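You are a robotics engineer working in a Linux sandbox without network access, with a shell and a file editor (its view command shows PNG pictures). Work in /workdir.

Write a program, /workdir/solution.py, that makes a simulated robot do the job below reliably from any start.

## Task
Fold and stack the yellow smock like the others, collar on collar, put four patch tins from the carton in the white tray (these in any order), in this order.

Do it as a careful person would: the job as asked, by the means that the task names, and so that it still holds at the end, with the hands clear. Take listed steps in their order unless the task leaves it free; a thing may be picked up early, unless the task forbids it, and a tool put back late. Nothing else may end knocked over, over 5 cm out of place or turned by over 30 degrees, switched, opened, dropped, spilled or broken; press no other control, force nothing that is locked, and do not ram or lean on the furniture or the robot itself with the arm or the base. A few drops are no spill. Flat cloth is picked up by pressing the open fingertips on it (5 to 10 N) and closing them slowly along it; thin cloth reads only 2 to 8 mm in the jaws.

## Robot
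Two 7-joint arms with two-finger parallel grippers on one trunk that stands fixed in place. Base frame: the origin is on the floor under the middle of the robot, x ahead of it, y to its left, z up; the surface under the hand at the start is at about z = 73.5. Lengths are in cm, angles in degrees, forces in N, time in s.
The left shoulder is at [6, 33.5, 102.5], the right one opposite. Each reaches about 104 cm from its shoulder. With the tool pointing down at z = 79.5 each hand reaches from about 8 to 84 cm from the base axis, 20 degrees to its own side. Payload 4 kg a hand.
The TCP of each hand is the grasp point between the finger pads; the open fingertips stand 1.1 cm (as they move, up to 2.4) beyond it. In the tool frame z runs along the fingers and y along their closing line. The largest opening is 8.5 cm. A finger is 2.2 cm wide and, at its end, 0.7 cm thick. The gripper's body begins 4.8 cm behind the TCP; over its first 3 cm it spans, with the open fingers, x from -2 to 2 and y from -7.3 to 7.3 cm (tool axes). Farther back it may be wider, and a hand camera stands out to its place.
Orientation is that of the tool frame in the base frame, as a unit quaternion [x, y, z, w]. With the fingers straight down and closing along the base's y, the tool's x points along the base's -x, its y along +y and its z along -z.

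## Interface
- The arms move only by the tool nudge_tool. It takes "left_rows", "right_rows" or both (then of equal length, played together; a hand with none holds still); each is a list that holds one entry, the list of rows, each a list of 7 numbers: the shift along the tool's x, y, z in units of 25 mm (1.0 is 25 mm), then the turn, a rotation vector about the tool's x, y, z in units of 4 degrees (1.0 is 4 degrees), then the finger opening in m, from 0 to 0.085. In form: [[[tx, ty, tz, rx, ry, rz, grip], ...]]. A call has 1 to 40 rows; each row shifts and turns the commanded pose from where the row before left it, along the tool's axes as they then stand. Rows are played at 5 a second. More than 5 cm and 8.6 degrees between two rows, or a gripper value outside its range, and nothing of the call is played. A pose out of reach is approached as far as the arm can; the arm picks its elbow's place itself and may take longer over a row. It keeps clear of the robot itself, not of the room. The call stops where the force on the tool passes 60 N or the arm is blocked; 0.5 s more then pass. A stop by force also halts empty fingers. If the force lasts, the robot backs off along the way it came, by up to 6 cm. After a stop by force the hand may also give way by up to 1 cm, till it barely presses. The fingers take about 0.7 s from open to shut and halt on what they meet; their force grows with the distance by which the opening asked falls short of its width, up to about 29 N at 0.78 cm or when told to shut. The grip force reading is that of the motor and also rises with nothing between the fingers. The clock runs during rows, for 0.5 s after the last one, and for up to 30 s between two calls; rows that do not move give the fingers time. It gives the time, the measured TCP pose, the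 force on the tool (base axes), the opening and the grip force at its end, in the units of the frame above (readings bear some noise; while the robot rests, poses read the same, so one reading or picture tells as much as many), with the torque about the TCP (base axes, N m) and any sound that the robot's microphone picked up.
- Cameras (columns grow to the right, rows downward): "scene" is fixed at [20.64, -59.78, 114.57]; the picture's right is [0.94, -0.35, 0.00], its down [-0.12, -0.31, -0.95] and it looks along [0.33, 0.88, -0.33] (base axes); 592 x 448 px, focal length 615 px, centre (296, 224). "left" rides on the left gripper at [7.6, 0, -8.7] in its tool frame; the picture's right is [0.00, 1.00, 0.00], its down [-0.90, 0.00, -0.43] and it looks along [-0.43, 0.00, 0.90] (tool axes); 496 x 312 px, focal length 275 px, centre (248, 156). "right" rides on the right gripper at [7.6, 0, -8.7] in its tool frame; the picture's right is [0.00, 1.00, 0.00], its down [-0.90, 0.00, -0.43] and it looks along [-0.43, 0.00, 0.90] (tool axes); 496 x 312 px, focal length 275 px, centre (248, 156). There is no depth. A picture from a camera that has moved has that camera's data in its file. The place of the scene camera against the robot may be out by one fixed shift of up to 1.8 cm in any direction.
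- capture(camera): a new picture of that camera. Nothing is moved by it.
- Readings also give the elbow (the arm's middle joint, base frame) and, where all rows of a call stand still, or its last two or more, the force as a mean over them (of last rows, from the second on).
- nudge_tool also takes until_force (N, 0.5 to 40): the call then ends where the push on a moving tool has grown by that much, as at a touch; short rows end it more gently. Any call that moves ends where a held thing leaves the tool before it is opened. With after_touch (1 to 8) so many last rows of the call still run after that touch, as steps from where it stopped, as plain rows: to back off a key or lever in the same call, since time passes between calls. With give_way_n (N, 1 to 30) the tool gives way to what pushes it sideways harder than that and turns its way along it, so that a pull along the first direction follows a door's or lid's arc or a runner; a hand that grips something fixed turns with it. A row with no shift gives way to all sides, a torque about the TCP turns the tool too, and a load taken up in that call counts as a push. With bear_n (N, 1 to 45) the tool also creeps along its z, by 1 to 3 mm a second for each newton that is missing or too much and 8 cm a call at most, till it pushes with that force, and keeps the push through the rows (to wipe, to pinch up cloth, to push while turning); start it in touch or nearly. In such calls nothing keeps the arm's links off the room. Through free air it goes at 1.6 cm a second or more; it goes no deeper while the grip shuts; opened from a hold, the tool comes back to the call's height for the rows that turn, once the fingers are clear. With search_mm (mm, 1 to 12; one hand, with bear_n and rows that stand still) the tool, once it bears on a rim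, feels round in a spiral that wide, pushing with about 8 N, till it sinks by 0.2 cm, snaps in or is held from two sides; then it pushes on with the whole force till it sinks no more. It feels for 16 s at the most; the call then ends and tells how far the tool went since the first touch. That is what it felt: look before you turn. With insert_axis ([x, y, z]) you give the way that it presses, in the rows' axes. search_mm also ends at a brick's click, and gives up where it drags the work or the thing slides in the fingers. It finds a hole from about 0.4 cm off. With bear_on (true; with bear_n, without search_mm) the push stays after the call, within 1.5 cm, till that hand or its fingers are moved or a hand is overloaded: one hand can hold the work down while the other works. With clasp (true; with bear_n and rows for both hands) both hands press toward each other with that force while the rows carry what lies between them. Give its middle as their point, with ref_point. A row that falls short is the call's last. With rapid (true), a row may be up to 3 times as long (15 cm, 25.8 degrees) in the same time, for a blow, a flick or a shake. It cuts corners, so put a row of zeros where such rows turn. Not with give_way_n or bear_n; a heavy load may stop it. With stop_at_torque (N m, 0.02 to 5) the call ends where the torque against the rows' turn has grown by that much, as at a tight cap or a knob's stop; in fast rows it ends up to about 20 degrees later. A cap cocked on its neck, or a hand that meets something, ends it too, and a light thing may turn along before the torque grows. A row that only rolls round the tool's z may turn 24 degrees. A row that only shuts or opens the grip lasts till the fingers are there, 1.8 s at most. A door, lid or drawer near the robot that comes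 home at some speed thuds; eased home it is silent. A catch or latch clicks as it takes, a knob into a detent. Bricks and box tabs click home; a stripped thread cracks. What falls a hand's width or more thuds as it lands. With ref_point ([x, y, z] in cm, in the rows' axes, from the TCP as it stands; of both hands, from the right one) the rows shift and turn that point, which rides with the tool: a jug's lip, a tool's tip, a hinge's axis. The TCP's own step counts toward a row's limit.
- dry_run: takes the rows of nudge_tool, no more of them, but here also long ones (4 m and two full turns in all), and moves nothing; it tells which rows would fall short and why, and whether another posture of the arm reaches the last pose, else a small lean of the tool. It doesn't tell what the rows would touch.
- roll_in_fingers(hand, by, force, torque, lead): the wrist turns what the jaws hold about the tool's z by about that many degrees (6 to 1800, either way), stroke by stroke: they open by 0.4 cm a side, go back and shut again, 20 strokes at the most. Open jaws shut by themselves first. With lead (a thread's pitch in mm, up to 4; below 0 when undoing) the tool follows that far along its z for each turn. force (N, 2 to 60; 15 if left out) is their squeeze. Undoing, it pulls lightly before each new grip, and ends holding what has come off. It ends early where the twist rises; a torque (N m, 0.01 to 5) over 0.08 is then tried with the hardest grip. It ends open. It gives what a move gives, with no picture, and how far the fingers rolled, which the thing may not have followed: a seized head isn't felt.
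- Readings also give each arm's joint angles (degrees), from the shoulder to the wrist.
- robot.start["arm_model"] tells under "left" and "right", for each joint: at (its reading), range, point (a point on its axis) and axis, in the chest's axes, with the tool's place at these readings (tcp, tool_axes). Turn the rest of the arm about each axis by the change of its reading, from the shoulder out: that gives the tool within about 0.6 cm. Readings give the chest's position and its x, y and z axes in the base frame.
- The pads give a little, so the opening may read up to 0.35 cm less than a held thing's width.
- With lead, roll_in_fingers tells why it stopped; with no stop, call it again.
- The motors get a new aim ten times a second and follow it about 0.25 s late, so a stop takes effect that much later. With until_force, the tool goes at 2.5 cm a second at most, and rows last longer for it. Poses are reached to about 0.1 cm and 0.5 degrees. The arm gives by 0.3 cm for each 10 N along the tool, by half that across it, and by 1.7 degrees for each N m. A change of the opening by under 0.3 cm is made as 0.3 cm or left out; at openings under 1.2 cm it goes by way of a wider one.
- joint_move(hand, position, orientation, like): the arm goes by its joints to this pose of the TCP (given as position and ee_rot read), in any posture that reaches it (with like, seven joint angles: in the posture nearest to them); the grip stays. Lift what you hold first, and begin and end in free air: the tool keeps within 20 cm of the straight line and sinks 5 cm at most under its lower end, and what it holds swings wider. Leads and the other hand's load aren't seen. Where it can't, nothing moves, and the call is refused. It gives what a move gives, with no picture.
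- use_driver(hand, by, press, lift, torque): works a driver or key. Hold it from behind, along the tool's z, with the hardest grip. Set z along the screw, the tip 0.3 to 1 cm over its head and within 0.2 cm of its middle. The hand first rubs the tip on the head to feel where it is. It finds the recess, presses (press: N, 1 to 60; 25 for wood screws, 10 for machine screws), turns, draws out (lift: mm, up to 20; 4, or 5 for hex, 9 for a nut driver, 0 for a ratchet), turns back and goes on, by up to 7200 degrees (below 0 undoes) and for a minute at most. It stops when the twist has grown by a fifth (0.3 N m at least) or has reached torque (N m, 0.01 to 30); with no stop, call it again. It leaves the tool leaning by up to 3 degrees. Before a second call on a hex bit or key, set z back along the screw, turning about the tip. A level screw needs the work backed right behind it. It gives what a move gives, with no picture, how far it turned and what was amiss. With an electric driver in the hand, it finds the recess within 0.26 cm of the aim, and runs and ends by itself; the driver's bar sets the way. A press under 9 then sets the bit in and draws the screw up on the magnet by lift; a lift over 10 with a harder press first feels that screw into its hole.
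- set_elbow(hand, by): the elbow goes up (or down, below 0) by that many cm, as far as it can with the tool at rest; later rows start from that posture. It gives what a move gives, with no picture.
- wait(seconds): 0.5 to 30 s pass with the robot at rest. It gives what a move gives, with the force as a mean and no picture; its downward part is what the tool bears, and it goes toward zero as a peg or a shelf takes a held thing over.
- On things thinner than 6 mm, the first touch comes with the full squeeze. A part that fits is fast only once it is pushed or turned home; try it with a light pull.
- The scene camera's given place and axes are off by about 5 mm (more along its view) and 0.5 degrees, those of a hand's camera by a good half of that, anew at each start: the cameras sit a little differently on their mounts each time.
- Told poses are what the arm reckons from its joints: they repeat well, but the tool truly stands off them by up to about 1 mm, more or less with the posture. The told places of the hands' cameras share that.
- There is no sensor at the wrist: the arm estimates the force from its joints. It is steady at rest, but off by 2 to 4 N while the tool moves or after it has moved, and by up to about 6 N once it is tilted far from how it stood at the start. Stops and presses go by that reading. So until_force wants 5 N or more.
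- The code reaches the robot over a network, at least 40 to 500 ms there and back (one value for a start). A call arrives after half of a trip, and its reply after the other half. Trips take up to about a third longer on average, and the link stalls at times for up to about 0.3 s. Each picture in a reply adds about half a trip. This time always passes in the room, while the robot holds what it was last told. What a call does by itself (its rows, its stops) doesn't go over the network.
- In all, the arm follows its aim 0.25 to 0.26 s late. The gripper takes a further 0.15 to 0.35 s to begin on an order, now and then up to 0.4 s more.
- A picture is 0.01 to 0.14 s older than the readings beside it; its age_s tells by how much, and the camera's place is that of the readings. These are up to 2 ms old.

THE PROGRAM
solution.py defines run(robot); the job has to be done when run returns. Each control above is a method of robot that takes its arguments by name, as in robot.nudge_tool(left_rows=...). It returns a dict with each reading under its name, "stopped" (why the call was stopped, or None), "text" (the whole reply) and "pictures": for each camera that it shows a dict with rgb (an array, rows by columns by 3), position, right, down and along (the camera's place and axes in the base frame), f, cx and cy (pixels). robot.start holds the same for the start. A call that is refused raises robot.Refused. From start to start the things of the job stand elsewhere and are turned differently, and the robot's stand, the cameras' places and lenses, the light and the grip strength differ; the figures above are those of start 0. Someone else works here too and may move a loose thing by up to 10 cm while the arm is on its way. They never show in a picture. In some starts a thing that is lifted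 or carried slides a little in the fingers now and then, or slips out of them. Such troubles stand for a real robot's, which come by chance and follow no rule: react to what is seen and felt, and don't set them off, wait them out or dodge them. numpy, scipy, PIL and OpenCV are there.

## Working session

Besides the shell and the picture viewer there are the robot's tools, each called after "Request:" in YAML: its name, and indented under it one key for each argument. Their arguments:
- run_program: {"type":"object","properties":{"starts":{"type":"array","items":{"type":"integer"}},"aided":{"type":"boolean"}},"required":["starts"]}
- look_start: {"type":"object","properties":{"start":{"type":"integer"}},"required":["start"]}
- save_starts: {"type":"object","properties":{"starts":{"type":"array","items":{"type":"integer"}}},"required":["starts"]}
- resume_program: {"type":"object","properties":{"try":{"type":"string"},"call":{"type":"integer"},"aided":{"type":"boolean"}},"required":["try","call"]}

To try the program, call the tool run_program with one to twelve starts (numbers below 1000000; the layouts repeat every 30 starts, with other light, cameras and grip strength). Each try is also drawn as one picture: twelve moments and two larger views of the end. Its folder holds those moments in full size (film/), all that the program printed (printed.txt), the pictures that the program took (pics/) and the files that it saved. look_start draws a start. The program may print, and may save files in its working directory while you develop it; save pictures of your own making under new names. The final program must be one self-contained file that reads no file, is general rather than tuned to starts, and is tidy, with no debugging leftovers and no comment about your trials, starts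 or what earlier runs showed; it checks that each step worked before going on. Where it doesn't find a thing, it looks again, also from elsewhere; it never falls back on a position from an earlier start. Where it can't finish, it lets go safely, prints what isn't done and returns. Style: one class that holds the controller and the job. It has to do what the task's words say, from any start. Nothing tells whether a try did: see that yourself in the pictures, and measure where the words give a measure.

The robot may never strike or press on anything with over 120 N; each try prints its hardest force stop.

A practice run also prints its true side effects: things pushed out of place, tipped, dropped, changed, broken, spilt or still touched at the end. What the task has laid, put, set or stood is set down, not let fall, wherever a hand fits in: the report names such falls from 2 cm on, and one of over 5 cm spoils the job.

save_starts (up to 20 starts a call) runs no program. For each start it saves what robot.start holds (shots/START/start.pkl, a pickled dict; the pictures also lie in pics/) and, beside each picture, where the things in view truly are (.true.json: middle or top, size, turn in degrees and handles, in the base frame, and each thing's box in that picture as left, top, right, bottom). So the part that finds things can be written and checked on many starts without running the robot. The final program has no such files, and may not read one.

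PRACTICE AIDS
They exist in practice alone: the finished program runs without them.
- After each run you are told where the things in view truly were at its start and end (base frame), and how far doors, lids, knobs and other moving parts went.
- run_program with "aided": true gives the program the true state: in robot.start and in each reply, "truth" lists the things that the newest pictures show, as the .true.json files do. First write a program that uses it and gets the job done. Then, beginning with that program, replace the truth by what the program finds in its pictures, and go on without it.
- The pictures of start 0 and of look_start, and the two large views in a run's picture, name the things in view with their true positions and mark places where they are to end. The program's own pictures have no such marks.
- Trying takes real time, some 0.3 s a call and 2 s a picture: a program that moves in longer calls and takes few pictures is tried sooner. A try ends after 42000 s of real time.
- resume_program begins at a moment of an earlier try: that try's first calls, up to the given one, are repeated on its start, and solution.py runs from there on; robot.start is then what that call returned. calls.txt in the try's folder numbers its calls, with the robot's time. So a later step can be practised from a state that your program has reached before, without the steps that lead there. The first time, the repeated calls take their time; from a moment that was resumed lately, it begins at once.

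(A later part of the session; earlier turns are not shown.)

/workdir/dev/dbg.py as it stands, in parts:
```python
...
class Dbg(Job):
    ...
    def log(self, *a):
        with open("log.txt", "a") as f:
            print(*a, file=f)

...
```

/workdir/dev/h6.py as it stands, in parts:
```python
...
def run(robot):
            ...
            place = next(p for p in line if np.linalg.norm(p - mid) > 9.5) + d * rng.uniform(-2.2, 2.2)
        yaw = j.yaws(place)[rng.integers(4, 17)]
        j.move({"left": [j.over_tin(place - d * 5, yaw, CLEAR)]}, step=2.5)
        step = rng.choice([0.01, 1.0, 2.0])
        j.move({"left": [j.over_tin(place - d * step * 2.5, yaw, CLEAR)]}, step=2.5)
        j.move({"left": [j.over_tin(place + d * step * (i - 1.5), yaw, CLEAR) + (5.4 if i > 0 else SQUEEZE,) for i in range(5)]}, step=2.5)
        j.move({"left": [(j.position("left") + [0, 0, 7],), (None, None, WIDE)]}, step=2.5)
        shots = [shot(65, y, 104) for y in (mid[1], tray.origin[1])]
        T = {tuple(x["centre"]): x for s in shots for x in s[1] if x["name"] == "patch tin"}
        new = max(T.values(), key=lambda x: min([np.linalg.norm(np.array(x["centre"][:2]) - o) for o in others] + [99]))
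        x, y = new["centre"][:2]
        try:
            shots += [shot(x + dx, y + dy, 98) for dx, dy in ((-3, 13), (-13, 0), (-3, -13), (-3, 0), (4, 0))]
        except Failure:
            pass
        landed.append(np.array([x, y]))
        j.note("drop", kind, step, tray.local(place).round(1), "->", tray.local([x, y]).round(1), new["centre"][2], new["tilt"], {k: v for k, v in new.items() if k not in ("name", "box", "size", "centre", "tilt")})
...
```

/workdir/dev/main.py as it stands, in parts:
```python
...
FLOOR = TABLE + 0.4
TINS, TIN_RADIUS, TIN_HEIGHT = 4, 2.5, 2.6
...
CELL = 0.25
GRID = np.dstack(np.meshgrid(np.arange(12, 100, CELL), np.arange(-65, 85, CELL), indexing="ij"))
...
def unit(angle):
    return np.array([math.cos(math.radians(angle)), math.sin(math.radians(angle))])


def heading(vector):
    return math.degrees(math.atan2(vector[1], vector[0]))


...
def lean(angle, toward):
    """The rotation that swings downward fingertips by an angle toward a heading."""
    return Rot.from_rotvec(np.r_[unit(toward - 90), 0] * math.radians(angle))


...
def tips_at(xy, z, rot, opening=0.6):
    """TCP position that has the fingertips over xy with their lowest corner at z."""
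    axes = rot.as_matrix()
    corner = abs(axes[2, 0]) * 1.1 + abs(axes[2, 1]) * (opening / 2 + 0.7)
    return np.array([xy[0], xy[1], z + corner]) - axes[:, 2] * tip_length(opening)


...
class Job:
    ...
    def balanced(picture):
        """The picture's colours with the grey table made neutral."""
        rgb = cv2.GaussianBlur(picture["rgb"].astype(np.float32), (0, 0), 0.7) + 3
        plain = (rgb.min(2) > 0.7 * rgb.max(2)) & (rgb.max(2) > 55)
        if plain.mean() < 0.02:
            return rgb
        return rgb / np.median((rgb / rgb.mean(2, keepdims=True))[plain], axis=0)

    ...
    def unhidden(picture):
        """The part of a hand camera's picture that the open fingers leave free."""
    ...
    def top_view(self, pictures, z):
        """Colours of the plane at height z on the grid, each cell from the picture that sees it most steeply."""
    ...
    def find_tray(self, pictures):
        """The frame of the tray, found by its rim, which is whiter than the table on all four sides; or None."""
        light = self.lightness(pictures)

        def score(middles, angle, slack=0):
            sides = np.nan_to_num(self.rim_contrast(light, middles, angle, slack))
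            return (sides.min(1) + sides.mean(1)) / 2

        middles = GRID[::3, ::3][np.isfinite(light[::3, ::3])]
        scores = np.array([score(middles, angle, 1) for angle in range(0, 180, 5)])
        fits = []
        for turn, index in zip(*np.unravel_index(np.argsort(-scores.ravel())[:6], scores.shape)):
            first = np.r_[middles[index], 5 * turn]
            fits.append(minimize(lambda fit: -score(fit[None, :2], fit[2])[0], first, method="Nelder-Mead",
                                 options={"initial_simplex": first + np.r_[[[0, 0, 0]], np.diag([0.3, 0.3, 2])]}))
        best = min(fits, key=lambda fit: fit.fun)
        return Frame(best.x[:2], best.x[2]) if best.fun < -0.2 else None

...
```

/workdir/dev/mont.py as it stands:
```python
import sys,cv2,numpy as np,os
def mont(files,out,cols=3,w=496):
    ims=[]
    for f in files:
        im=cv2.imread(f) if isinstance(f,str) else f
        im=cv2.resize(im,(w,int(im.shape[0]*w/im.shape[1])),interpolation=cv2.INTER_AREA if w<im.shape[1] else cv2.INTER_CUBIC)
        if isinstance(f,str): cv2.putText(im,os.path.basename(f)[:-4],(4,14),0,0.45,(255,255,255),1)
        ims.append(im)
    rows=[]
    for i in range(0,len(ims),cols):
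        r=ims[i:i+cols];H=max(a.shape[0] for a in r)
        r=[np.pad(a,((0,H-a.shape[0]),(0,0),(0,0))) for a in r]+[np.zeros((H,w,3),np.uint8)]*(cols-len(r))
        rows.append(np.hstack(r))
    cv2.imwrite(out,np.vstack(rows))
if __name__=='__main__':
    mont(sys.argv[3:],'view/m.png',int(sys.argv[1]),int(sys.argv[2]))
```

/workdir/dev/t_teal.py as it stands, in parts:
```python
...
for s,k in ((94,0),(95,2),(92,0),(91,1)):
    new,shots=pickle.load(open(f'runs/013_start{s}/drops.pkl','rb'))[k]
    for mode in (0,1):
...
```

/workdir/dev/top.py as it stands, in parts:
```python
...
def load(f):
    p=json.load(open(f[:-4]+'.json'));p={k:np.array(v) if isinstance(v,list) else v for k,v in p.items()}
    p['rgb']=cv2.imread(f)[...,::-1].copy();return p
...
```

View /workdir/view/m.png

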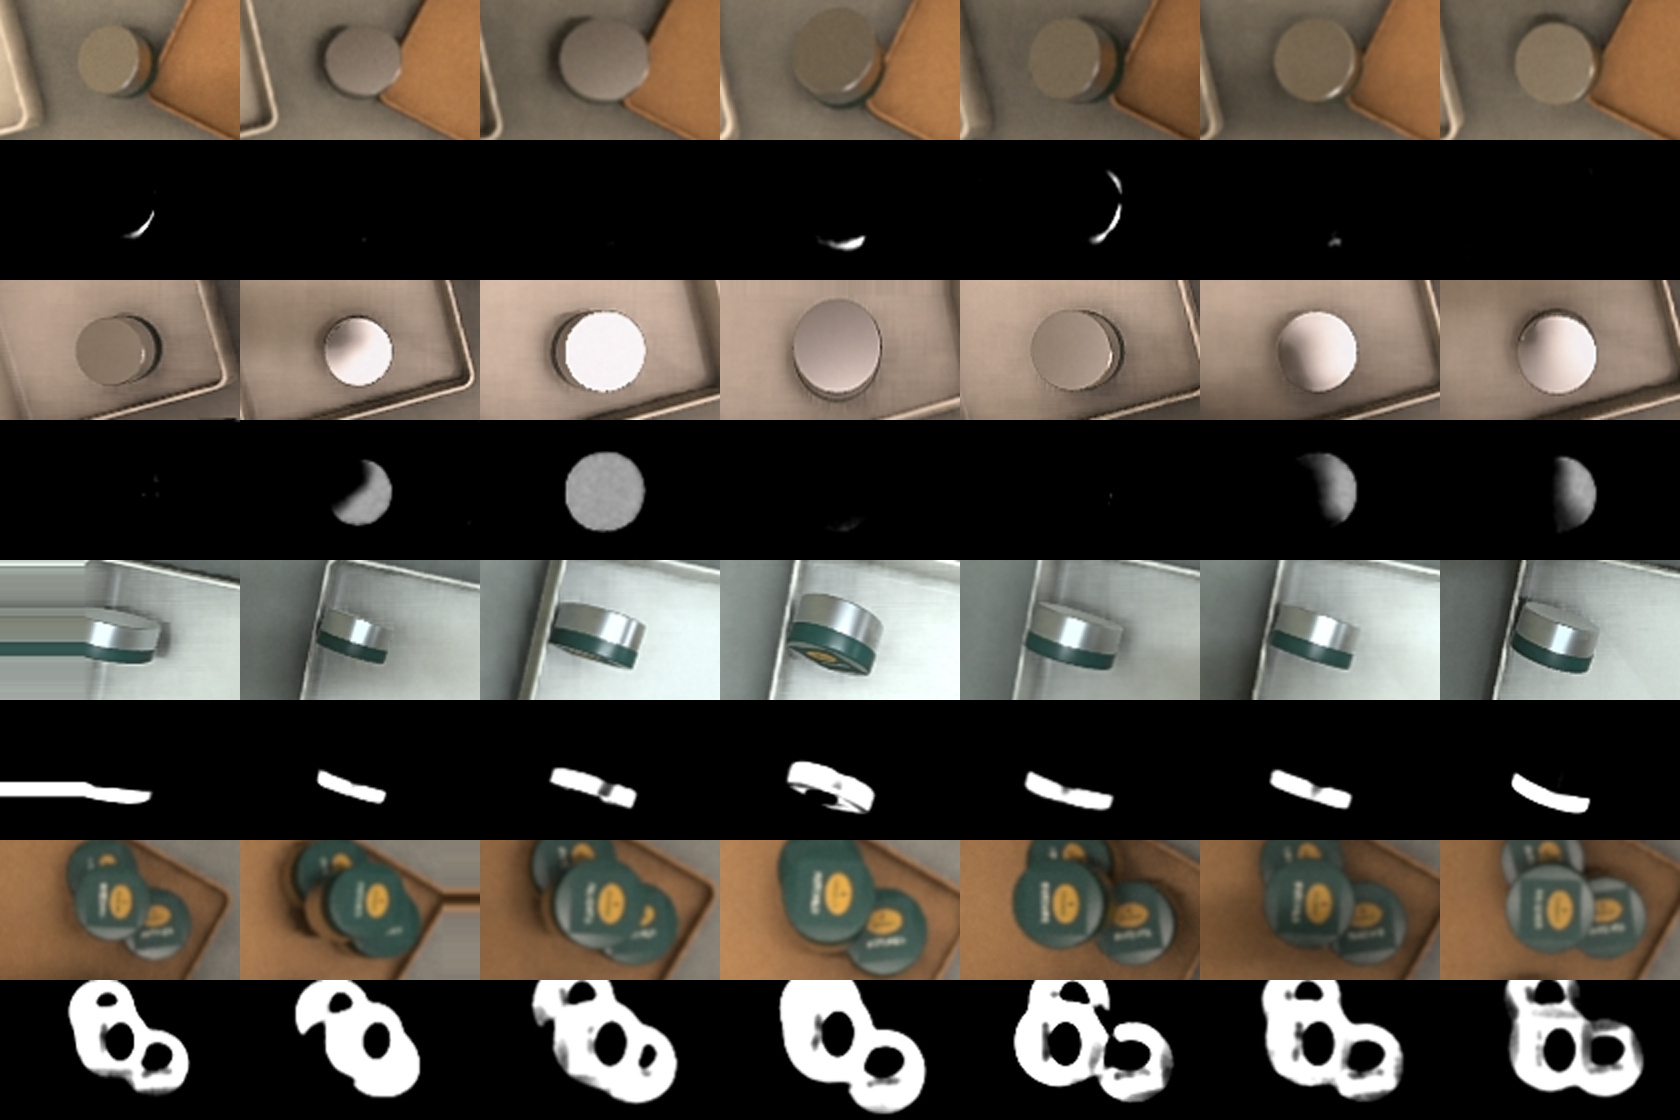

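```bash
cd /workdir; cat > dev/t_fit.py <<'E'
import pickle,cv2,numpy as np,sys,time,math
sys.path.insert(0,'dev')
from mont import mont
from main import *
J=Job
class Tin:
    """A tin: its middle, and its lid's tilt from facing up, toward a heading."""
    def __init__(self, middle, tilt=0.0, toward=0.0):
        self.middle, self.xy = np.array(middle, float), np.array(middle[:2], float)
        self.axes = lean(-tilt, toward).as_matrix()
        self.tilt, self.toward = math.degrees(math.acos(self.axes[2, 2])), heading(self.axes[:, 2])

RING = np.array([np.r_[unit(a), 0] for a in range(0, 360, 12)])
UP = np.array([0, 0, 1.0])
# radius, height, faces up, area share (negative where not teal)
BANDS = [(1.85, 1.3, 1, .4), (2.3, 1.3, 1, .5), (2.5, 1.05, 0, .45), (2.5, 0.65, 0, .45), (2.5, -0.2, 0, -.3), (3.0, 1.2, 1, -.3)]
PTS = np.vstack([RING * r + UP * h for r, h, _, _ in BANDS])
NRM = np.vstack([RING * (1 - up) + UP * up for _, _, up, _ in BANDS])
WGT = np.repeat([b[3] for b in BANDS], len(RING)) * 0.5

def teal(p):
    r,g,b=np.moveaxis(J.balanced(p),-1,0)
    t=np.clip((g/r-1.03)/0.12,0,1)*(g>0.85*b)*(p['rgb'].max(2)<215)
    return ((2*t-1)*J.unhidden(p)).astype(np.float32)
def pixels(p, pts):
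    ray=pts-p['position']; d=np.maximum(ray@p['along'],1e-3)
    return [(p[m]-.5+p['f']*(ray@p[a])/d).astype(np.float32) for m,a in (('cx','right'),('cy','down'))]
def score(views, middles, axes):
    tot=0
    for p,t in views:
        sight=p['position']-middles; sight/=np.linalg.norm(sight,axis=1,keepdims=True)
        facing=np.maximum(sight@axes@NRM.T,0)
        s=cv2.remap(t,*pixels(p,middles[:,None]+PTS@axes.T),cv2.INTER_LINEAR)
        tot=tot+(facing*np.where(WGT>0,s,np.maximum(s,0)))@WGT
    return tot
def find(pictures, dbg=False):
    views=[(p,teal(p)) for p in pictures]
    poses=[(0,0,0),(0,0,2.6)]+[(t,a,0) for t,n in ((20,6),(45,10),(90,18)) for a in np.arange(n)*360/n]
    out=[]
    while len(out)<6:
        cells=np.dstack([GRID[::2,::2],np.full(GRID[::2,::2].shape[:2],FLOOR+2.5)])
        near=sum(cv2.remap(t,*pixels(p,cells),cv2.INTER_LINEAR)>0.5 for p,t in views)>0
        spots=cells[ndimage.binary_dilation(near,iterations=3)][:,:2]
        if not len(spots): break
        cands=[]
        for t,a,lift in poses:
            z=FLOOR-0.1+lift+TIN_RADIUS*math.sin(math.radians(t))+1.3*math.cos(math.radians(t))
            m=np.c_[spots,np.full(len(spots),z)]
            s=score(views,m,Tin(m[0],t,a).axes); i=s.argmax()
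            cands.append((s[i],m[i],t,a))
        cands.sort(key=lambda c:-c[0])
        fits=[]
        for s,m,t,a in cands[:3]:
            f=lambda x:-score(views,x[None,:3],Tin(x[:3],math.hypot(*x[3:]),heading(x[3:])).axes)[0]
            x0=np.r_[m,unit(a)*t]
            fits.append(minimize(f,x0,method='Nelder-Mead',options={'initial_simplex':x0+np.r_[[[0]*5],np.diag([.3,.3,.3,8,8])],'xatol':.3,'fatol':.02}))
        best=min(fits,key=lambda f:f.fun); x=best.x
        tin=Tin(x[:3],math.hypot(*x[3:]),heading(x[3:]))
        full=score([(p,np.abs(t)) for p,t in views],x[None,:3],tin.axes)
        tin.score=-best.fun; tin.per=[float(score([v],x[None,:3],tin.axes)[0]) for v in views]
        if tin.score<2: break
        out.append(tin)
        hull=np.vstack([RING*3+UP*h for h in (-1.5,1.7)])@tin.axes.T+tin.middle
        for p,t in views:
            cv2.fillConvexPoly(t,cv2.convexHull(np.c_[tuple(pixels(p,hull))].round().astype(np.int32)),0)
    return out
if __name__=='__main__':
    from multiprocessing import Pool
    sel=eval(sys.argv[1])
    def one(a):
        s,k,new,shots=a
        t0=time.time(); F=find([shots[i][0] for i in sel if i<len(shots)])
        T={tuple(x['centre']):x for sh in shots for x in sh[1] if x['name']=='patch tin'}
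        r=f"{s}.{k} {time.time()-t0:.0f}s"
        used=set()
        for c,x in T.items():
            f=min(F,key=lambda f:np.linalg.norm(f.middle-c)); e=f.middle-c
            if np.linalg.norm(e)>2: r+=f" |MISS t{x['tilt']}"; continue
            used.add(id(f))
            r+=f" |t{x['tilt']}>{f.tilt:.0f} {np.hypot(*e[:2]):.1f},{e[2]:.1f} s{f.score:.0f}"
        for f in F:
            if id(f) not in used: r+=f" |FALSE {f.middle.round()} t{f.tilt:.0f} s{f.score:.0f}"
        return r
    jobs=[(s,k,*d) for s in range(90,98) for k,d in enumerate(pickle.load(open(f'runs/013_start{s}/drops.pkl','rb')))]
    cv2.setNumThreads(1)
    with Pool(4) as P: print("\n".join(P.map(one,jobs)))
E
nproc; OMP_NUM_THREADS=1 python3 dev/t_fit.py "[0,1]"
```

```text
2
90.0 4s |t90>91 0.3,0.2 s10 |t0>12 0.1,0.0 s15 |t0>21 0.4,-0.2 s16 |t0>22 0.4,-0.1 s20
90.1 3s |t90>85 0.1,0.6 s4 |t90>93 0.5,0.3 s9 |t0>9 0.2,0.0 s15 |t0>15 0.2,-0.1 s15
90.2 3s |t90>87 0.1,0.5 s4 |t90>92 0.4,0.2 s9 |t14>13 0.2,-0.2 s22 |t0>12 0.3,0.1 s16
90.3 3s |t90>89 0.2,0.2 s4 |t44>43 0.3,-0.5 s25 |t14>17 0.3,-0.1 s22 |t90>92 0.2,0.2 s8
91.0 3s |t49>54 0.7,-0.1 s12 |t0>26 0.5,0.1 s17 |t0>39 0.2,-0.3 s14 |t0>25 0.5,0.4 s15
91.1 3s |t0>6 0.5,0.5 s11 |t0>18 0.3,0.0 s19 |t0>15 0.6,-0.2 s13 |t0>30 0.8,0.5 s7
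91.2 3s |t0>7 0.5,0.3 s10 |t0>10 0.4,0.1 s19 |t13>27 0.6,0.1 s23 |t0>27 0.8,0.5 s7
91.3 2s |t0>22 0.6,0.0 s18 |MISS t180 |t15>25 0.6,0.2 s24 |t90>92 0.7,0.6 s9
92.0 4s |t90>86 0.5,0.7 s7 |t0>7 0.5,-0.0 s23 |t0>41 0.8,-0.4 s17 |t0>34 0.7,0.7 s18
92.1 2s |t90>89 0.5,0.2 s7 |t90>89 0.6,0.2 s8 |t0>28 0.8,0.6 s18 |t0>15 0.6,-0.0 s22
92.2 3s |t90>91 0.4,0.4 s6 |t90>89 0.6,0.2 s8 |t90>89 0.5,0.2 s7 |t0>39 0.7,0.9 s17
93.0 2s |t0>10 0.4,0.1 s19 |MISS t0 |t0>25 0.2,-0.3 s18 |t0>20 0.1,-0.3 s20
93.1 3s |t0>23 0.6,-0.1 s18 |t90>94 0.4,-0.0 s5 |t0>19 0.1,-0.1 s17 |MISS t0
93.2 2s |MISS t90 |t90>93 0.4,-0.1 s6 |t20>25 0.1,-0.4 s23 |t0>21 0.1,-0.2 s18 |FALSE [74. 20. 77.] t98 s5
93.3 3s |t90>100 0.4,0.1 s7 |t90>92 0.2,-0.2 s6 |t15>19 0.3,-0.1 s23 |t90>94 0.3,-0.1 s6
94.0 2s |MISS t161 |t0>12 0.3,0.3 s20 |t0>12 0.5,0.4 s13 |t0>26 0.1,0.4 s13
94.1 3s |MISS t161 |t29>30 0.5,0.0 s24 |t0>11 0.3,-0.0 s14 |t0>27 0.2,0.3 s14
95.0 4s |t15>16 0.2,-0.5 s23 |t0>11 0.3,-0.1 s21 |t0>13 0.4,-0.1 s18 |t0>21 0.2,-0.3 s18
95.1 3s |t15>17 0.3,-0.4 s23 |t90>93 0.4,-0.3 s6 |t0>10 0.5,-0.0 s18 |t0>21 0.4,-0.1 s18
95.2 3s |t14>20 0.5,-0.6 s22 |t0>15 0.2,-0.1 s26 |MISS t180 |t0>12 0.4,-0.1 s18
95.3 2s |t14>24 0.2,-0.5 s23 |t0>7 0.1,-0.4 s25 |MISS t180 |t6>34 0.6,-0.7 s16 |t6>34 1.0,-0.8 s16 |t6>34 1.4,-0.7 s16 |MISS t6 |MISS t6 |MISS t6
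96.0 4s |t0>22 0.6,-0.5 s23 |t0>20 0.7,-0.7 s20 |t0>39 1.1,-0.7 s13 |t0>19 0.8,-0.6 s19
96.1 5s |t0>24 0.6,0.1 s23 |t14>19 0.5,-0.2 s20 |t0>21 1.3,-0.2 s4 |t0>25 0.7,-0.0 s17 |FALSE [67. 16. 75.] t88 s13
96.2 3s |t0>26 0.6,0.1 s23 |t14>21 0.6,-0.3 s20 |t90>90 0.8,0.1 s2 |t0>24 0.6,-0.1 s17
96.3 3s |t0>44 0.3,-0.6 s14 |t60>53 0.9,-0.3 s13 |t0>32 0.5,0.3 s15 |t14>18 0.4,-0.1 s19
97.0 2s |t90>91 0.4,0.1 s10 |t0>14 0.4,-0.2 s22 |t0>18 0.5,-0.0 s19 |t0>13 0.5,-0.1 s20
97.1 3s |t90>91 0.3,-0.0 s10 |t19>17 0.3,-0.3 s24 |t0>15 0.5,-0.3 s20 |t0>10 0.4,-0.2 s22
97.2 1s |t90>93 0.3,-0.0 s6 |t19>18 0.3,-0.3 s24 |t90>89 0.4,-0.1 s6 |t0>14 0.5,-0.1 s20
97.3 2s |t90>91 0.2,-0.0 s6 |t19>17 0.4,-0.3 s23 |t90>89 0.4,-0.2 s6 |t90>96 0.5,-0.0 s7
```

```bash
cd /workdir; cat > dev/t_fit.py <<'E'
import pickle,cv2,numpy as np,sys,time,math,os
sys.path.insert(0,'dev')
from mont import mont
from main import *
J=Job
P=dict(R1=1.9,R2=2.4,HALO=3.1,HW=.5,MW=.4,LEAN=0.9,LIFT=0.9,MIN=0.5)
P.update(eval(os.environ.get('P','{}')))
globals().update(P)
class Tin:
    def __init__(self, middle, tilt=0.0, toward=0.0):
        self.middle, self.xy = np.array(middle, float), np.array(middle[:2], float)
        self.axes = lean(-tilt, toward).as_matrix(); self.tilt,self.toward=tilt,toward
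RING = np.array([np.r_[unit(a), 0] for a in range(0, 360, 12)])
UP = np.array([0, 0, 1.0])
BANDS = [(R1, 1.3, 1, .4), (R2, 1.3, 1, .5), (2.5, 1.05, 0, .45), (2.5, 0.65, 0, .45), (2.5, -0.2, 0, -MW), (HALO, 1.0, 1, -HW)]
PTS = np.vstack([RING * r + UP * h for r, h, _, _ in BANDS])
NRM = np.vstack([RING * (1 - up) + UP * up for _, _, up, _ in BANDS])
WGT = np.repeat([b[3] for b in BANDS], len(RING)) * 0.5

def teal(p):
    r,g,b=np.moveaxis(J.balanced(p),-1,0)
    t=np.clip((g/r-1.03)/0.12,0,1)*(g>0.85*b)*(p['rgb'].max(2)<215)
    return ((2*t-1)*J.unhidden(p)).astype(np.float32)
def pixels(p, pts):
    ray=pts-p['position']; d=np.maximum(ray@p['along'],1e-3)
    return [(p[m]-.5+p['f']*(ray@p[a])/d).astype(np.float32) for m,a in (('cx','right'),('cy','down'))]
def score(views, middles, axes):
    tot=0; area=1e-6
    for p,t in views:
        sight=p['position']-middles; sight/=np.linalg.norm(sight,axis=1,keepdims=True)
        facing=np.maximum(sight@axes@NRM.T,0)
        s=cv2.remap(t,*pixels(p,middles[:,None]+PTS@axes.T),cv2.INTER_LINEAR)
        tot=tot+(facing*np.where(WGT>0,s,np.maximum(s,0)))@WGT
        area=area+facing@np.maximum(WGT,0)/len(views)
    return tot/np.sqrt(area)
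def find(pictures, dbg=False):
    views=[(p,teal(p)) for p in pictures]
    kinds=[(0,1.3,1,1),(0,3.9,1,LIFT),(45,2.6,10,LEAN),(90,2.3,18,1)]
    out=[]
    while len(out)<6:
        cells=np.dstack([GRID[::2,::2],np.full(GRID[::2,::2].shape[:2],FLOOR+2.5)])
        near=sum(cv2.remap(t,*pixels(p,cells),cv2.INTER_LINEAR)>0.5 for p,t in views)>0
        spots=cells[ndimage.binary_dilation(near,iterations=3)][:,:2]
        if not len(spots): break
        fits=[]
        for t,z,n,trust in kinds:
            m=np.c_[spots,np.full(len(spots),FLOOR+z)]
            S=np.array([score(views,m,Tin(m[0],t,a).axes) for a in np.arange(n)*360/n])
            a,i=np.unravel_index(S.argmax(),S.shape)
            x0=np.r_[m[i],a*360/n]
            f=lambda x:-score(views,x[None,:3],Tin(x[:3],t,x[3]).axes)[0]*trust+0.3*(x[2]-x0[2])**2
            r=minimize(f,x0,method='Nelder-Mead',options={'initial_simplex':x0+np.r_[[[0]*4],np.diag([.3,.3,.3,8])],'xatol':.3,'fatol':.01})
            fits.append((-r.fun,Tin(r.x[:3],t,r.x[3])))
        s,tin=max(fits,key=lambda f:f[0])
        tin.score=s; tin.second=max([f[0] for f in fits if f[1] is not tin and np.linalg.norm(f[1].xy-tin.xy)<2.5]+[0])
        if tin.score<MIN: break
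        out.append(tin)
        hull=np.vstack([RING*2.9+UP*h for h in (-1.5,1.7)])@tin.axes.T+tin.middle
        for p,t in views:
            cv2.fillConvexPoly(t,cv2.convexHull(np.c_[tuple(pixels(p,hull))].round().astype(np.int32)),0)
    return out
if __name__=='__main__':
    from multiprocessing import Pool
    sel=eval(sys.argv[1])
    def one(a):
        s,k,new,shots=a
        t0=time.time(); F=find([shots[i][0] for i in sel if i<len(shots)])
        T={}
        for sh in shots:
            for x in sh[1]:
                if x['name']=='patch tin' and all(np.linalg.norm(np.subtract(c,x['centre']))>2 for c in T): T[tuple(x['centre'])]=x
        r=f"{s}.{k} {time.time()-t0:.0f}s"
        used=set()
        for c,x in T.items():
            f=min(F,key=lambda f:np.linalg.norm(f.middle-c)); e=f.middle-c
            if np.linalg.norm(e)>2: r+=f" |MISS t{x['tilt']}"; continue
            used.add(id(f))
            r+=f" |t{x['tilt']}>{f.tilt:.0f} {np.hypot(*e[:2]):.1f},{e[2]:.1f} s{f.score:.1f}/{f.second:.1f}"
        for f in F:
            if id(f) not in used: r+=f" |FALSE {f.middle.round()} t{f.tilt:.0f} s{f.score:.1f}"
        return r
    jobs=[(s,k,*d) for s in range(90,98) for k,d in enumerate(pickle.load(open(f'runs/013_start{s}/drops.pkl','rb')))]
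    cv2.setNumThreads(1)
    with Pool(2) as P: print("\n".join(P.map(one,jobs)))
E
OMP_NUM_THREADS=1 python3 dev/t_fit.py "[0,1]"
```

```text
90.0 2s |t90>90 0.3,0.2 s3.5/0.0 |t0>0 0.2,-0.4 s2.8/2.7 |t0>0 0.3,-0.1 s1.2/1.1 |t0>0 0.2,-0.4 s3.7/3.4 |FALSE [73. 25. 75.] t90 s3.8
90.1 2s |t90>90 0.2,0.2 s1.5/0.0 |t90>90 0.4,0.3 s3.2/0.0 |t0>0 0.3,-0.1 s1.2/1.2 |t0>0 0.3,0.0 s1.5/1.5 |FALSE [73. 25. 75.] t90 s3.8 |FALSE [65. 28. 76.] t90 s3.0
90.2 2s |t90>90 0.1,0.3 s1.5/0.0 |t90>90 0.4,0.2 s3.3/0.0 |t14>45 0.6,0.2 s4.0/3.8 |t0>0 0.2,-0.0 s1.1/1.1 |FALSE [73. 25. 75.] t90 s3.5
90.3 1s |t90>90 0.2,0.2 s1.5/0.0 |t44>45 0.4,-0.5 s5.7/4.2 |t14>45 0.6,0.1 s4.1/3.7 |t90>90 0.2,0.2 s2.8/0.0
91.0 1s |t49>45 0.5,0.3 s3.0/2.7 |t0>45 0.8,1.1 s3.0/2.4 |t0>45 0.6,0.9 s2.2/1.6 |t0>0 0.5,-0.1 s3.2/3.1
91.1 1s |t0>90 1.8,0.6 s2.6/2.4 |MISS t0 |t0>45 0.8,0.9 s2.2/1.7 |t0>45 0.8,0.8 s2.6/1.8 |FALSE [73. 23. 76.] t90 s3.6
91.2 2s |t0>0 0.6,0.2 s1.8/1.4 |t0>90 1.0,-1.5 s2.7/2.0 |t13>45 0.4,0.6 s4.0/3.5 |t0>90 1.6,0.3 s2.1/2.0 |FALSE [73. 23. 76.] t90 s3.6 |FALSE [71. 21. 76.] t90 s0.6
91.3 1s |t0>0 0.7,0.2 s2.4/2.4 |MISS t180 |t15>0 0.7,-0.5 s4.2/4.0 |t90>90 0.7,0.5 s3.2/0.0
92.0 1s |t90>90 0.5,-0.0 s3.2/0.0 |t0>0 0.4,-0.3 s4.7/3.8 |t0>0 0.4,-0.7 s3.1/2.9 |t0>45 0.7,0.9 s3.7/3.3
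92.1 1s |t90>90 0.5,0.2 s3.1/0.0 |t90>90 0.6,0.2 s3.0/0.0 |t0>45 0.8,1.2 s3.7/3.3 |t0>0 0.4,-0.3 s4.3/3.7
92.2 1s |t90>90 0.6,-0.3 s3.1/0.0 |t90>90 0.6,0.1 s2.9/0.0 |t90>90 0.7,-0.0 s3.4/0.0 |t0>45 0.9,1.2 s3.5/3.0
93.0 2s |t0>45 0.9,-1.0 s4.0/3.4 |MISS t0 |t0>0 0.5,-0.1 s1.1/1.1 |t0>0 0.6,-0.2 s1.4/1.2 |FALSE [79. 20. 75.] t90 s3.2 |FALSE [75. 12. 75.] t90 s3.4 |FALSE [66. 15. 77.] t90 s1.2
93.1 2s |t0>45 1.0,-1.0 s3.9/3.5 |t90>90 0.4,0.0 s2.3/0.0 |t0>45 1.2,1.2 s1.1/1.0 |MISS t0 |FALSE [75. 12. 75.] t90 s3.5 |FALSE [66. 15. 77.] t90 s1.2
93.2 2s |MISS t90 |t90>90 0.4,-0.0 s2.5/0.0 |t20>45 0.2,0.1 s4.0/3.9 |t0>0 0.6,-0.0 s1.0/1.0 |FALSE [75. 12. 75.] t90 s3.5 |FALSE [74. 21. 76.] t90 s1.2
93.3 1s |t90>90 0.3,-0.1 s2.0/0.1 |t90>90 0.2,-0.1 s2.7/0.0 |t15>0 0.4,-0.8 s4.4/4.3 |t90>90 0.3,-0.0 s2.5/0.0
94.0 1s |MISS t161 |t0>45 0.9,0.7 s3.0/2.9 |t0>0 0.6,-0.4 s2.3/2.1 |t0>45 1.1,0.8 s2.7/2.3
94.1 1s |MISS t161 |t29>45 0.4,0.0 s5.2/4.1 |t0>45 1.2,1.0 s2.2/2.0 |t0>45 0.6,1.5 s2.6/2.5
95.0 2s |t15>0 0.2,-0.9 s4.1/3.9 |t0>45 0.6,0.4 s3.8/0.0 |t0>0 0.1,-0.1 s1.0/0.9 |t0>45 0.5,0.9 s2.8/2.4 |FALSE [69. 16. 76.] t90 s3.3
95.1 1s |t15>0 0.3,-1.1 s4.0/3.8 |t90>90 0.2,-0.1 s2.2/0.4 |t0>45 0.8,0.6 s3.0/2.9 |t0>45 0.4,0.7 s2.9/0.6
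95.2 1s |t14>0 0.2,-1.0 s4.0/3.9 |t0>0 0.2,-0.3 s6.5/0.0 |MISS t180 |t0>0 0.1,0.1 s0.9/0.8 |FALSE [69. 16. 76.] t90 s3.3
95.3 1s |t14>0 0.1,-0.9 s4.0/3.9 |t0>0 0.1,-0.2 s5.9/0.0 |MISS t180 |t6>45 0.9,-0.9 s3.9/3.1 |MISS t6
96.0 1s |t0>0 0.7,-0.7 s5.1/3.0 |t0>45 1.1,0.3 s3.0/2.8 |t0>0 1.2,-0.1 s0.8/0.7 |t0>0 1.1,-0.8 s2.9/2.9 |FALSE [67. 16. 76.] t90 s2.4
96.1 1s |t0>0 0.7,-0.1 s5.1/0.0 |t14>45 1.1,0.1 s3.8/2.7 |t0>0 1.0,-0.1 s0.9/0.8 |t0>45 1.1,1.2 s3.2/3.0 |FALSE [66. 16. 75.] t90 s3.3
96.2 1s |t0>0 0.7,-0.2 s5.0/0.0 |t14>45 1.1,0.3 s3.8/2.8 |t90>90 0.5,-0.1 s1.7/0.0 |MISS t0 |FALSE [76. 17. 76.] t90 s2.9 |FALSE [74. 21. 76.] t90 s1.0
96.3 1s |t0>0 0.8,-0.0 s2.8/1.8 |t60>90 0.4,-0.6 s3.6/2.6 |t0>45 0.7,1.0 s2.9/0.0 |t14>45 0.8,0.7 s3.7/3.6
97.0 2s |t90>90 0.4,0.1 s3.8/0.0 |t0>0 0.4,-0.7 s3.7/3.7 |t0>45 0.4,0.9 s3.2/3.0 |t0>0 0.5,-0.1 s1.4/1.3 |FALSE [74. 15. 75.] t90 s3.8
97.1 1s |t90>90 0.4,0.1 s3.8/0.0 |t19>45 0.4,-0.3 s4.6/4.4 |t0>0 0.4,-0.1 s1.4/1.2 |t0>0 0.3,-0.5 s3.9/3.4 |FALSE [74. 15. 75.] t90 s3.6 |FALSE [71. 27. 76.] t90 s0.6
97.2 2s |t90>90 0.3,0.2 s2.5/0.0 |t19>45 0.4,-0.2 s4.4/4.3 |t90>90 0.4,-0.1 s3.0/0.0 |t0>0 0.4,-0.1 s1.3/1.0 |FALSE [74. 16. 75.] t90 s3.7
97.3 1s |t90>90 0.2,0.1 s2.4/-0.0 |t19>0 0.2,-1.2 s4.3/4.3 |t90>90 0.3,-0.2 s3.0/0.0 |t90>90 0.4,-0.2 s2.5/0.0
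```

```bash
cd /workdir; python3 - <<'Q'
s=open('dev/t_fit.py').read()
s=s.replace("P=dict(R1=1.9,R2=2.4,HALO=3.1,HW=.5,MW=.4,LEAN=0.9,LIFT=0.9,MIN=0.5)","P=dict(HALO=3.1,HW=.3,MW=.3,LEAN=0.85,LIFT=0.9,MIN=2,ZP=2,V=0)")
s=s.replace("BANDS = [(R1, 1.3, 1, .4), (R2, 1.3, 1, .5),","BANDS = [(1.0, 1.3, 1, .45), (1.8, 1.3, 1, .4), (2.3, 1.3, 1, .5),")
s=s.replace("    return ((2*t-1)","    t=np.where(ndimage.binary_erosion(ndimage.binary_fill_holes(t>0.2)),1,t)\n    return ((2*t-1)")
s=s.replace("tot/np.sqrt(area)","tot").replace("+0.3*(x[2]","+ZP*(x[2]")
s=s.replace("""            r+=f" |t{x['tilt']}>""","""            if V or np.hypot(*e[:2])>1 or abs(e[2])>0.8 or abs(x['tilt']-f.tilt)>22: r+=f" |t{x['tilt']}>""").replace(":.1f}/{f.second:.1f}",":.0f}/{f.second:.0f}")
s=s.replace('print("\\n".join(P.map(one,jobs)))','print("\\n".join(r for r in P.map(one,jobs) if "|" in r))')
open('dev/t_fit.py','w').write(s)
Q
OMP_NUM_THREADS=1 python3 dev/t_fit.py "[0,1]"; echo; OMP_NUM_THREADS=1 python3 dev/t_fit.py "[0,1,2,3,4]"
```

```text
90.3 1s |t44>0 0.3,-1.0 s31/29
91.1 1s |MISS t0 |t0>0 1.2,0.1 s30/25
91.2 1s |MISS t0 |t0>0 1.4,0.0 s30/21
91.3 1s |MISS t180
93.0 1s |MISS t0
93.1 1s |MISS t0
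93.2 2s |t90>90 1.2,-0.3 s4/0
94.0 1s |MISS t161
94.1 1s |MISS t161 |t29>0 0.7,-0.6 s32/26
95.2 1s |MISS t180
95.3 1s |MISS t180 |t6>0 0.4,-1.7 s23/23 |MISS t6
96.0 2s |t0>0 0.8,-0.8 s30/0
96.3 1s |MISS t60 |FALSE [69. 38. 75.] t0 s12.7

90.3 3s |t44>0 0.0,-1.3 s70/68
91.1 3s |t0>45 1.5,-1.1 s5/3
91.2 2s |t0>0 1.0,0.1 s64/53
91.3 2s |MISS t180
93.0 3s |MISS t0
94.0 3s |MISS t161
94.1 3s |MISS t161 |t29>0 0.7,-0.6 s77/65
95.2 3s |MISS t180
95.3 4s |MISS t180 |t6>0 1.0,-1.7 s24/22 |MISS t6
96.0 5s |t0>0 1.1,-0.8 s54/39 |t0>0 0.8,-0.9 s45/33
96.1 4s |t0>0 1.1,-0.6 s62/49
96.3 4s |t60>45 1.1,-0.4 s27/25
```

```bash
cd /workdir; P="dict(LEAN=1,LIFT=1,V=1,ZP=1)" OMP_NUM_THREADS=1 python3 dev/t_fit.py "[0,1]" | tr '|' '\n' | grep "^t" | awk '{split($1,a,">"); split(substr($3,2),s,"/"); if (a[1]!="t90") printf "%s>%s z%s r%.2f; ", a[1],a[2],substr($2,5),s[2]/s[1]}'
```

```text
t0>0 z-0.1 r0.89; t0>0 z-0.4 r0.85; t0>0 z-0.4 r1.00; t0>0 z-0.1 r0.89; t0>0 z-0.2 r0.93; t14>0 z-0.4 r0.88; t0>0 z-0.3 r0.89; t44>45 z-0.3 r0.77; t14>0 z-0.4 r0.88; t49>45 z0.3 r0.60; t0>0 z-0.2 r0.93; t0>0 z-0.5 r0.92; t0>0 z-0.3 r0.89; t0>0 z0.2 r0.80; t0>0 z-0.0 r0.00; t0>0 z-0.4 r0.88; t0>0 z0.1 r0.92; t0>0 z0.1 r0.80; t0>0 z-0.1 r0.91; t13>0 z-0.2 r0.82; t0>0 z0.2 r1.00; t0>0 z-0.2 r0.90; t15>0 z-0.2 r0.89; t0>0 z-0.1 r0.56; t0>0 z-0.3 r0.00; t0>0 z-0.2 r0.97; t0>0 z-0.5 r1.00; t0>0 z-0.1 r0.58; t0>0 z-0.2 r1.00; t0>0 z-0.1 r0.91; t0>0 z-0.5 r0.93; t0>0 z-0.5 r0.00; t0>0 z-0.0 r0.91; t0>0 z-0.1 r1.00; t20>0 z-0.7 r0.85; t0>0 z-0.5 r0.85; t15>0 z-0.4 r0.86; t0>0 z-0.1 r0.90; t0>0 z-0.2 r0.85; t0>45 z1.4 r0.95; t29>0 z-0.7 r0.97; t0>0 z-0.1 r0.88; t0>45 z1.3 r0.86; t15>0 z-0.8 r0.83; t0>0 z-0.3 r0.88; t0>0 z-0.3 r0.86; t0>0 z-0.6 r0.00; t15>0 z-0.6 r0.88; t0>0 z-0.2 r0.90; t0>0 z-0.5 r0.72; t14>0 z-0.8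 r0.86; t0>0 z0.0 r0.80; t0>0 z-0.3 r0.87; t14>0 z-0.7 r0.86; t0>0 z0.0 r0.00; t6>45 z-0.9 r0.89; t0>0 z-0.5 r0.74; t0>0 z-0.9 r0.00; t0>45 z0.8 r1.00; t0>0 z-0.5 r0.86; t0>0 z0.0 r0.77; t14>0 z-0.6 r0.97; t0>45 z0.9 r0.96; t0>0 z-0.1 r0.92; t0>0 z0.0 r0.77; t14>0 z-0.5 r1.00; t0>0 z-0.2 r0.85; t0>0 z-0.3 r0.00; t60>45 z-0.2 r0.93; t0>0 z-0.4 r0.96; t14>0 z-0.3 r0.89; t0>0 z-0.1 r0.81; t0>0 z-0.4 r0.90; t0>0 z-0.1 r0.77; t19>0 z-0.6 r0.85; t0>0 z-0.2 r0.90; t0>0 z-0.2 r0.88; t19>0 z-0.5 r0.85; t0>0 z-0.2 r0.81; t19>0 z-0.7 r0.85; 
```

```bash
cd /workdir; cat > dev/t_round.py <<'E'
import pickle,sys
sys.path.insert(0,'dev')
from main import *
j=Job.__new__(Job)
def find(pictures, known):
    total=0; count=0
    for p in pictures:
        colours,seen=j.top_view([p],FLOOR+2.4)
        light=np.log(colours.sum(2))
        gx,gy=np.gradient(cv2.GaussianBlur(light,(0,0),0.7))
        s=np.zeros(light.shape); 
        strength=np.hypot(gx,gy)+0.015
        for a in range(0,360,10):
            d=unit(a)
            al=(np.abs(gx*d[0]+gy*d[1])-np.abs(gx*d[1]-gy*d[0])*1.0)/strength
            s+=ndimage.shift(al,-d*2.45/CELL,order=1)/36
        ok=ndimage.binary_erosion(seen,iterations=11)
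        total=total+ndimage.maximum_filter(s,3)*ok; count=count+ok
    sc=total/np.sqrt(np.maximum(count,1))
    for k in known: sc[np.linalg.norm(GRID-k,axis=2)<4]=0
    i=np.unravel_index(sc.argmax(),sc.shape)
    a=sc[i]; sc[np.linalg.norm(GRID-GRID[i],axis=2)<3]=0
    return GRID[i],a,sc.max()
for s in range(90,98):
    for k,(new,shots) in enumerate(pickle.load(open(f'runs/013_start{s}/drops.pkl','rb'))):
        T=[x for sh in shots[:2] for x in sh[1] if x['name']=='patch tin']
        up=[x for x in T if x['tilt']>130]
        if up or k==0:
            xy,a,b=find([sh[0] for sh in shots[:2]],[x['centre'][:2] for x in T if x['tilt']<=130])
            print(s,k,xy,round(a,2),round(b,2),up and up[0]['centre'])
E
python3 dev/t_round.py
```

```text
90 0 [45.75 52.25] 0.4 0.36 []
91 0 [62.   -6.75] 0.35 0.35 []
91 3 [72.75 28.25] 1.23 0.56 [72.7, 28.0, 75.2]
92 0 [49.   49.25] 0.45 0.38 []
93 0 [52.   35.75] 0.41 0.37 []
94 0 [69.5 35. ] 0.73 0.43 [69.3, 35.1, 75.5]
94 1 [69.5 35. ] 0.76 0.41 [69.3, 35.1, 75.5]
95 0 [62.25 26.75] 0.44 0.34 []
95 2 [63.5  45.75] 0.94 0.47 [63.7, 46.0, 75.2]
95 3 [63.5  46.75] 0.77 0.44 [63.6, 47.0, 75.2]
96 0 [59.5 17. ] 0.38 0.38 []
97 0 [74. 36.] 0.41 0.4 []
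```

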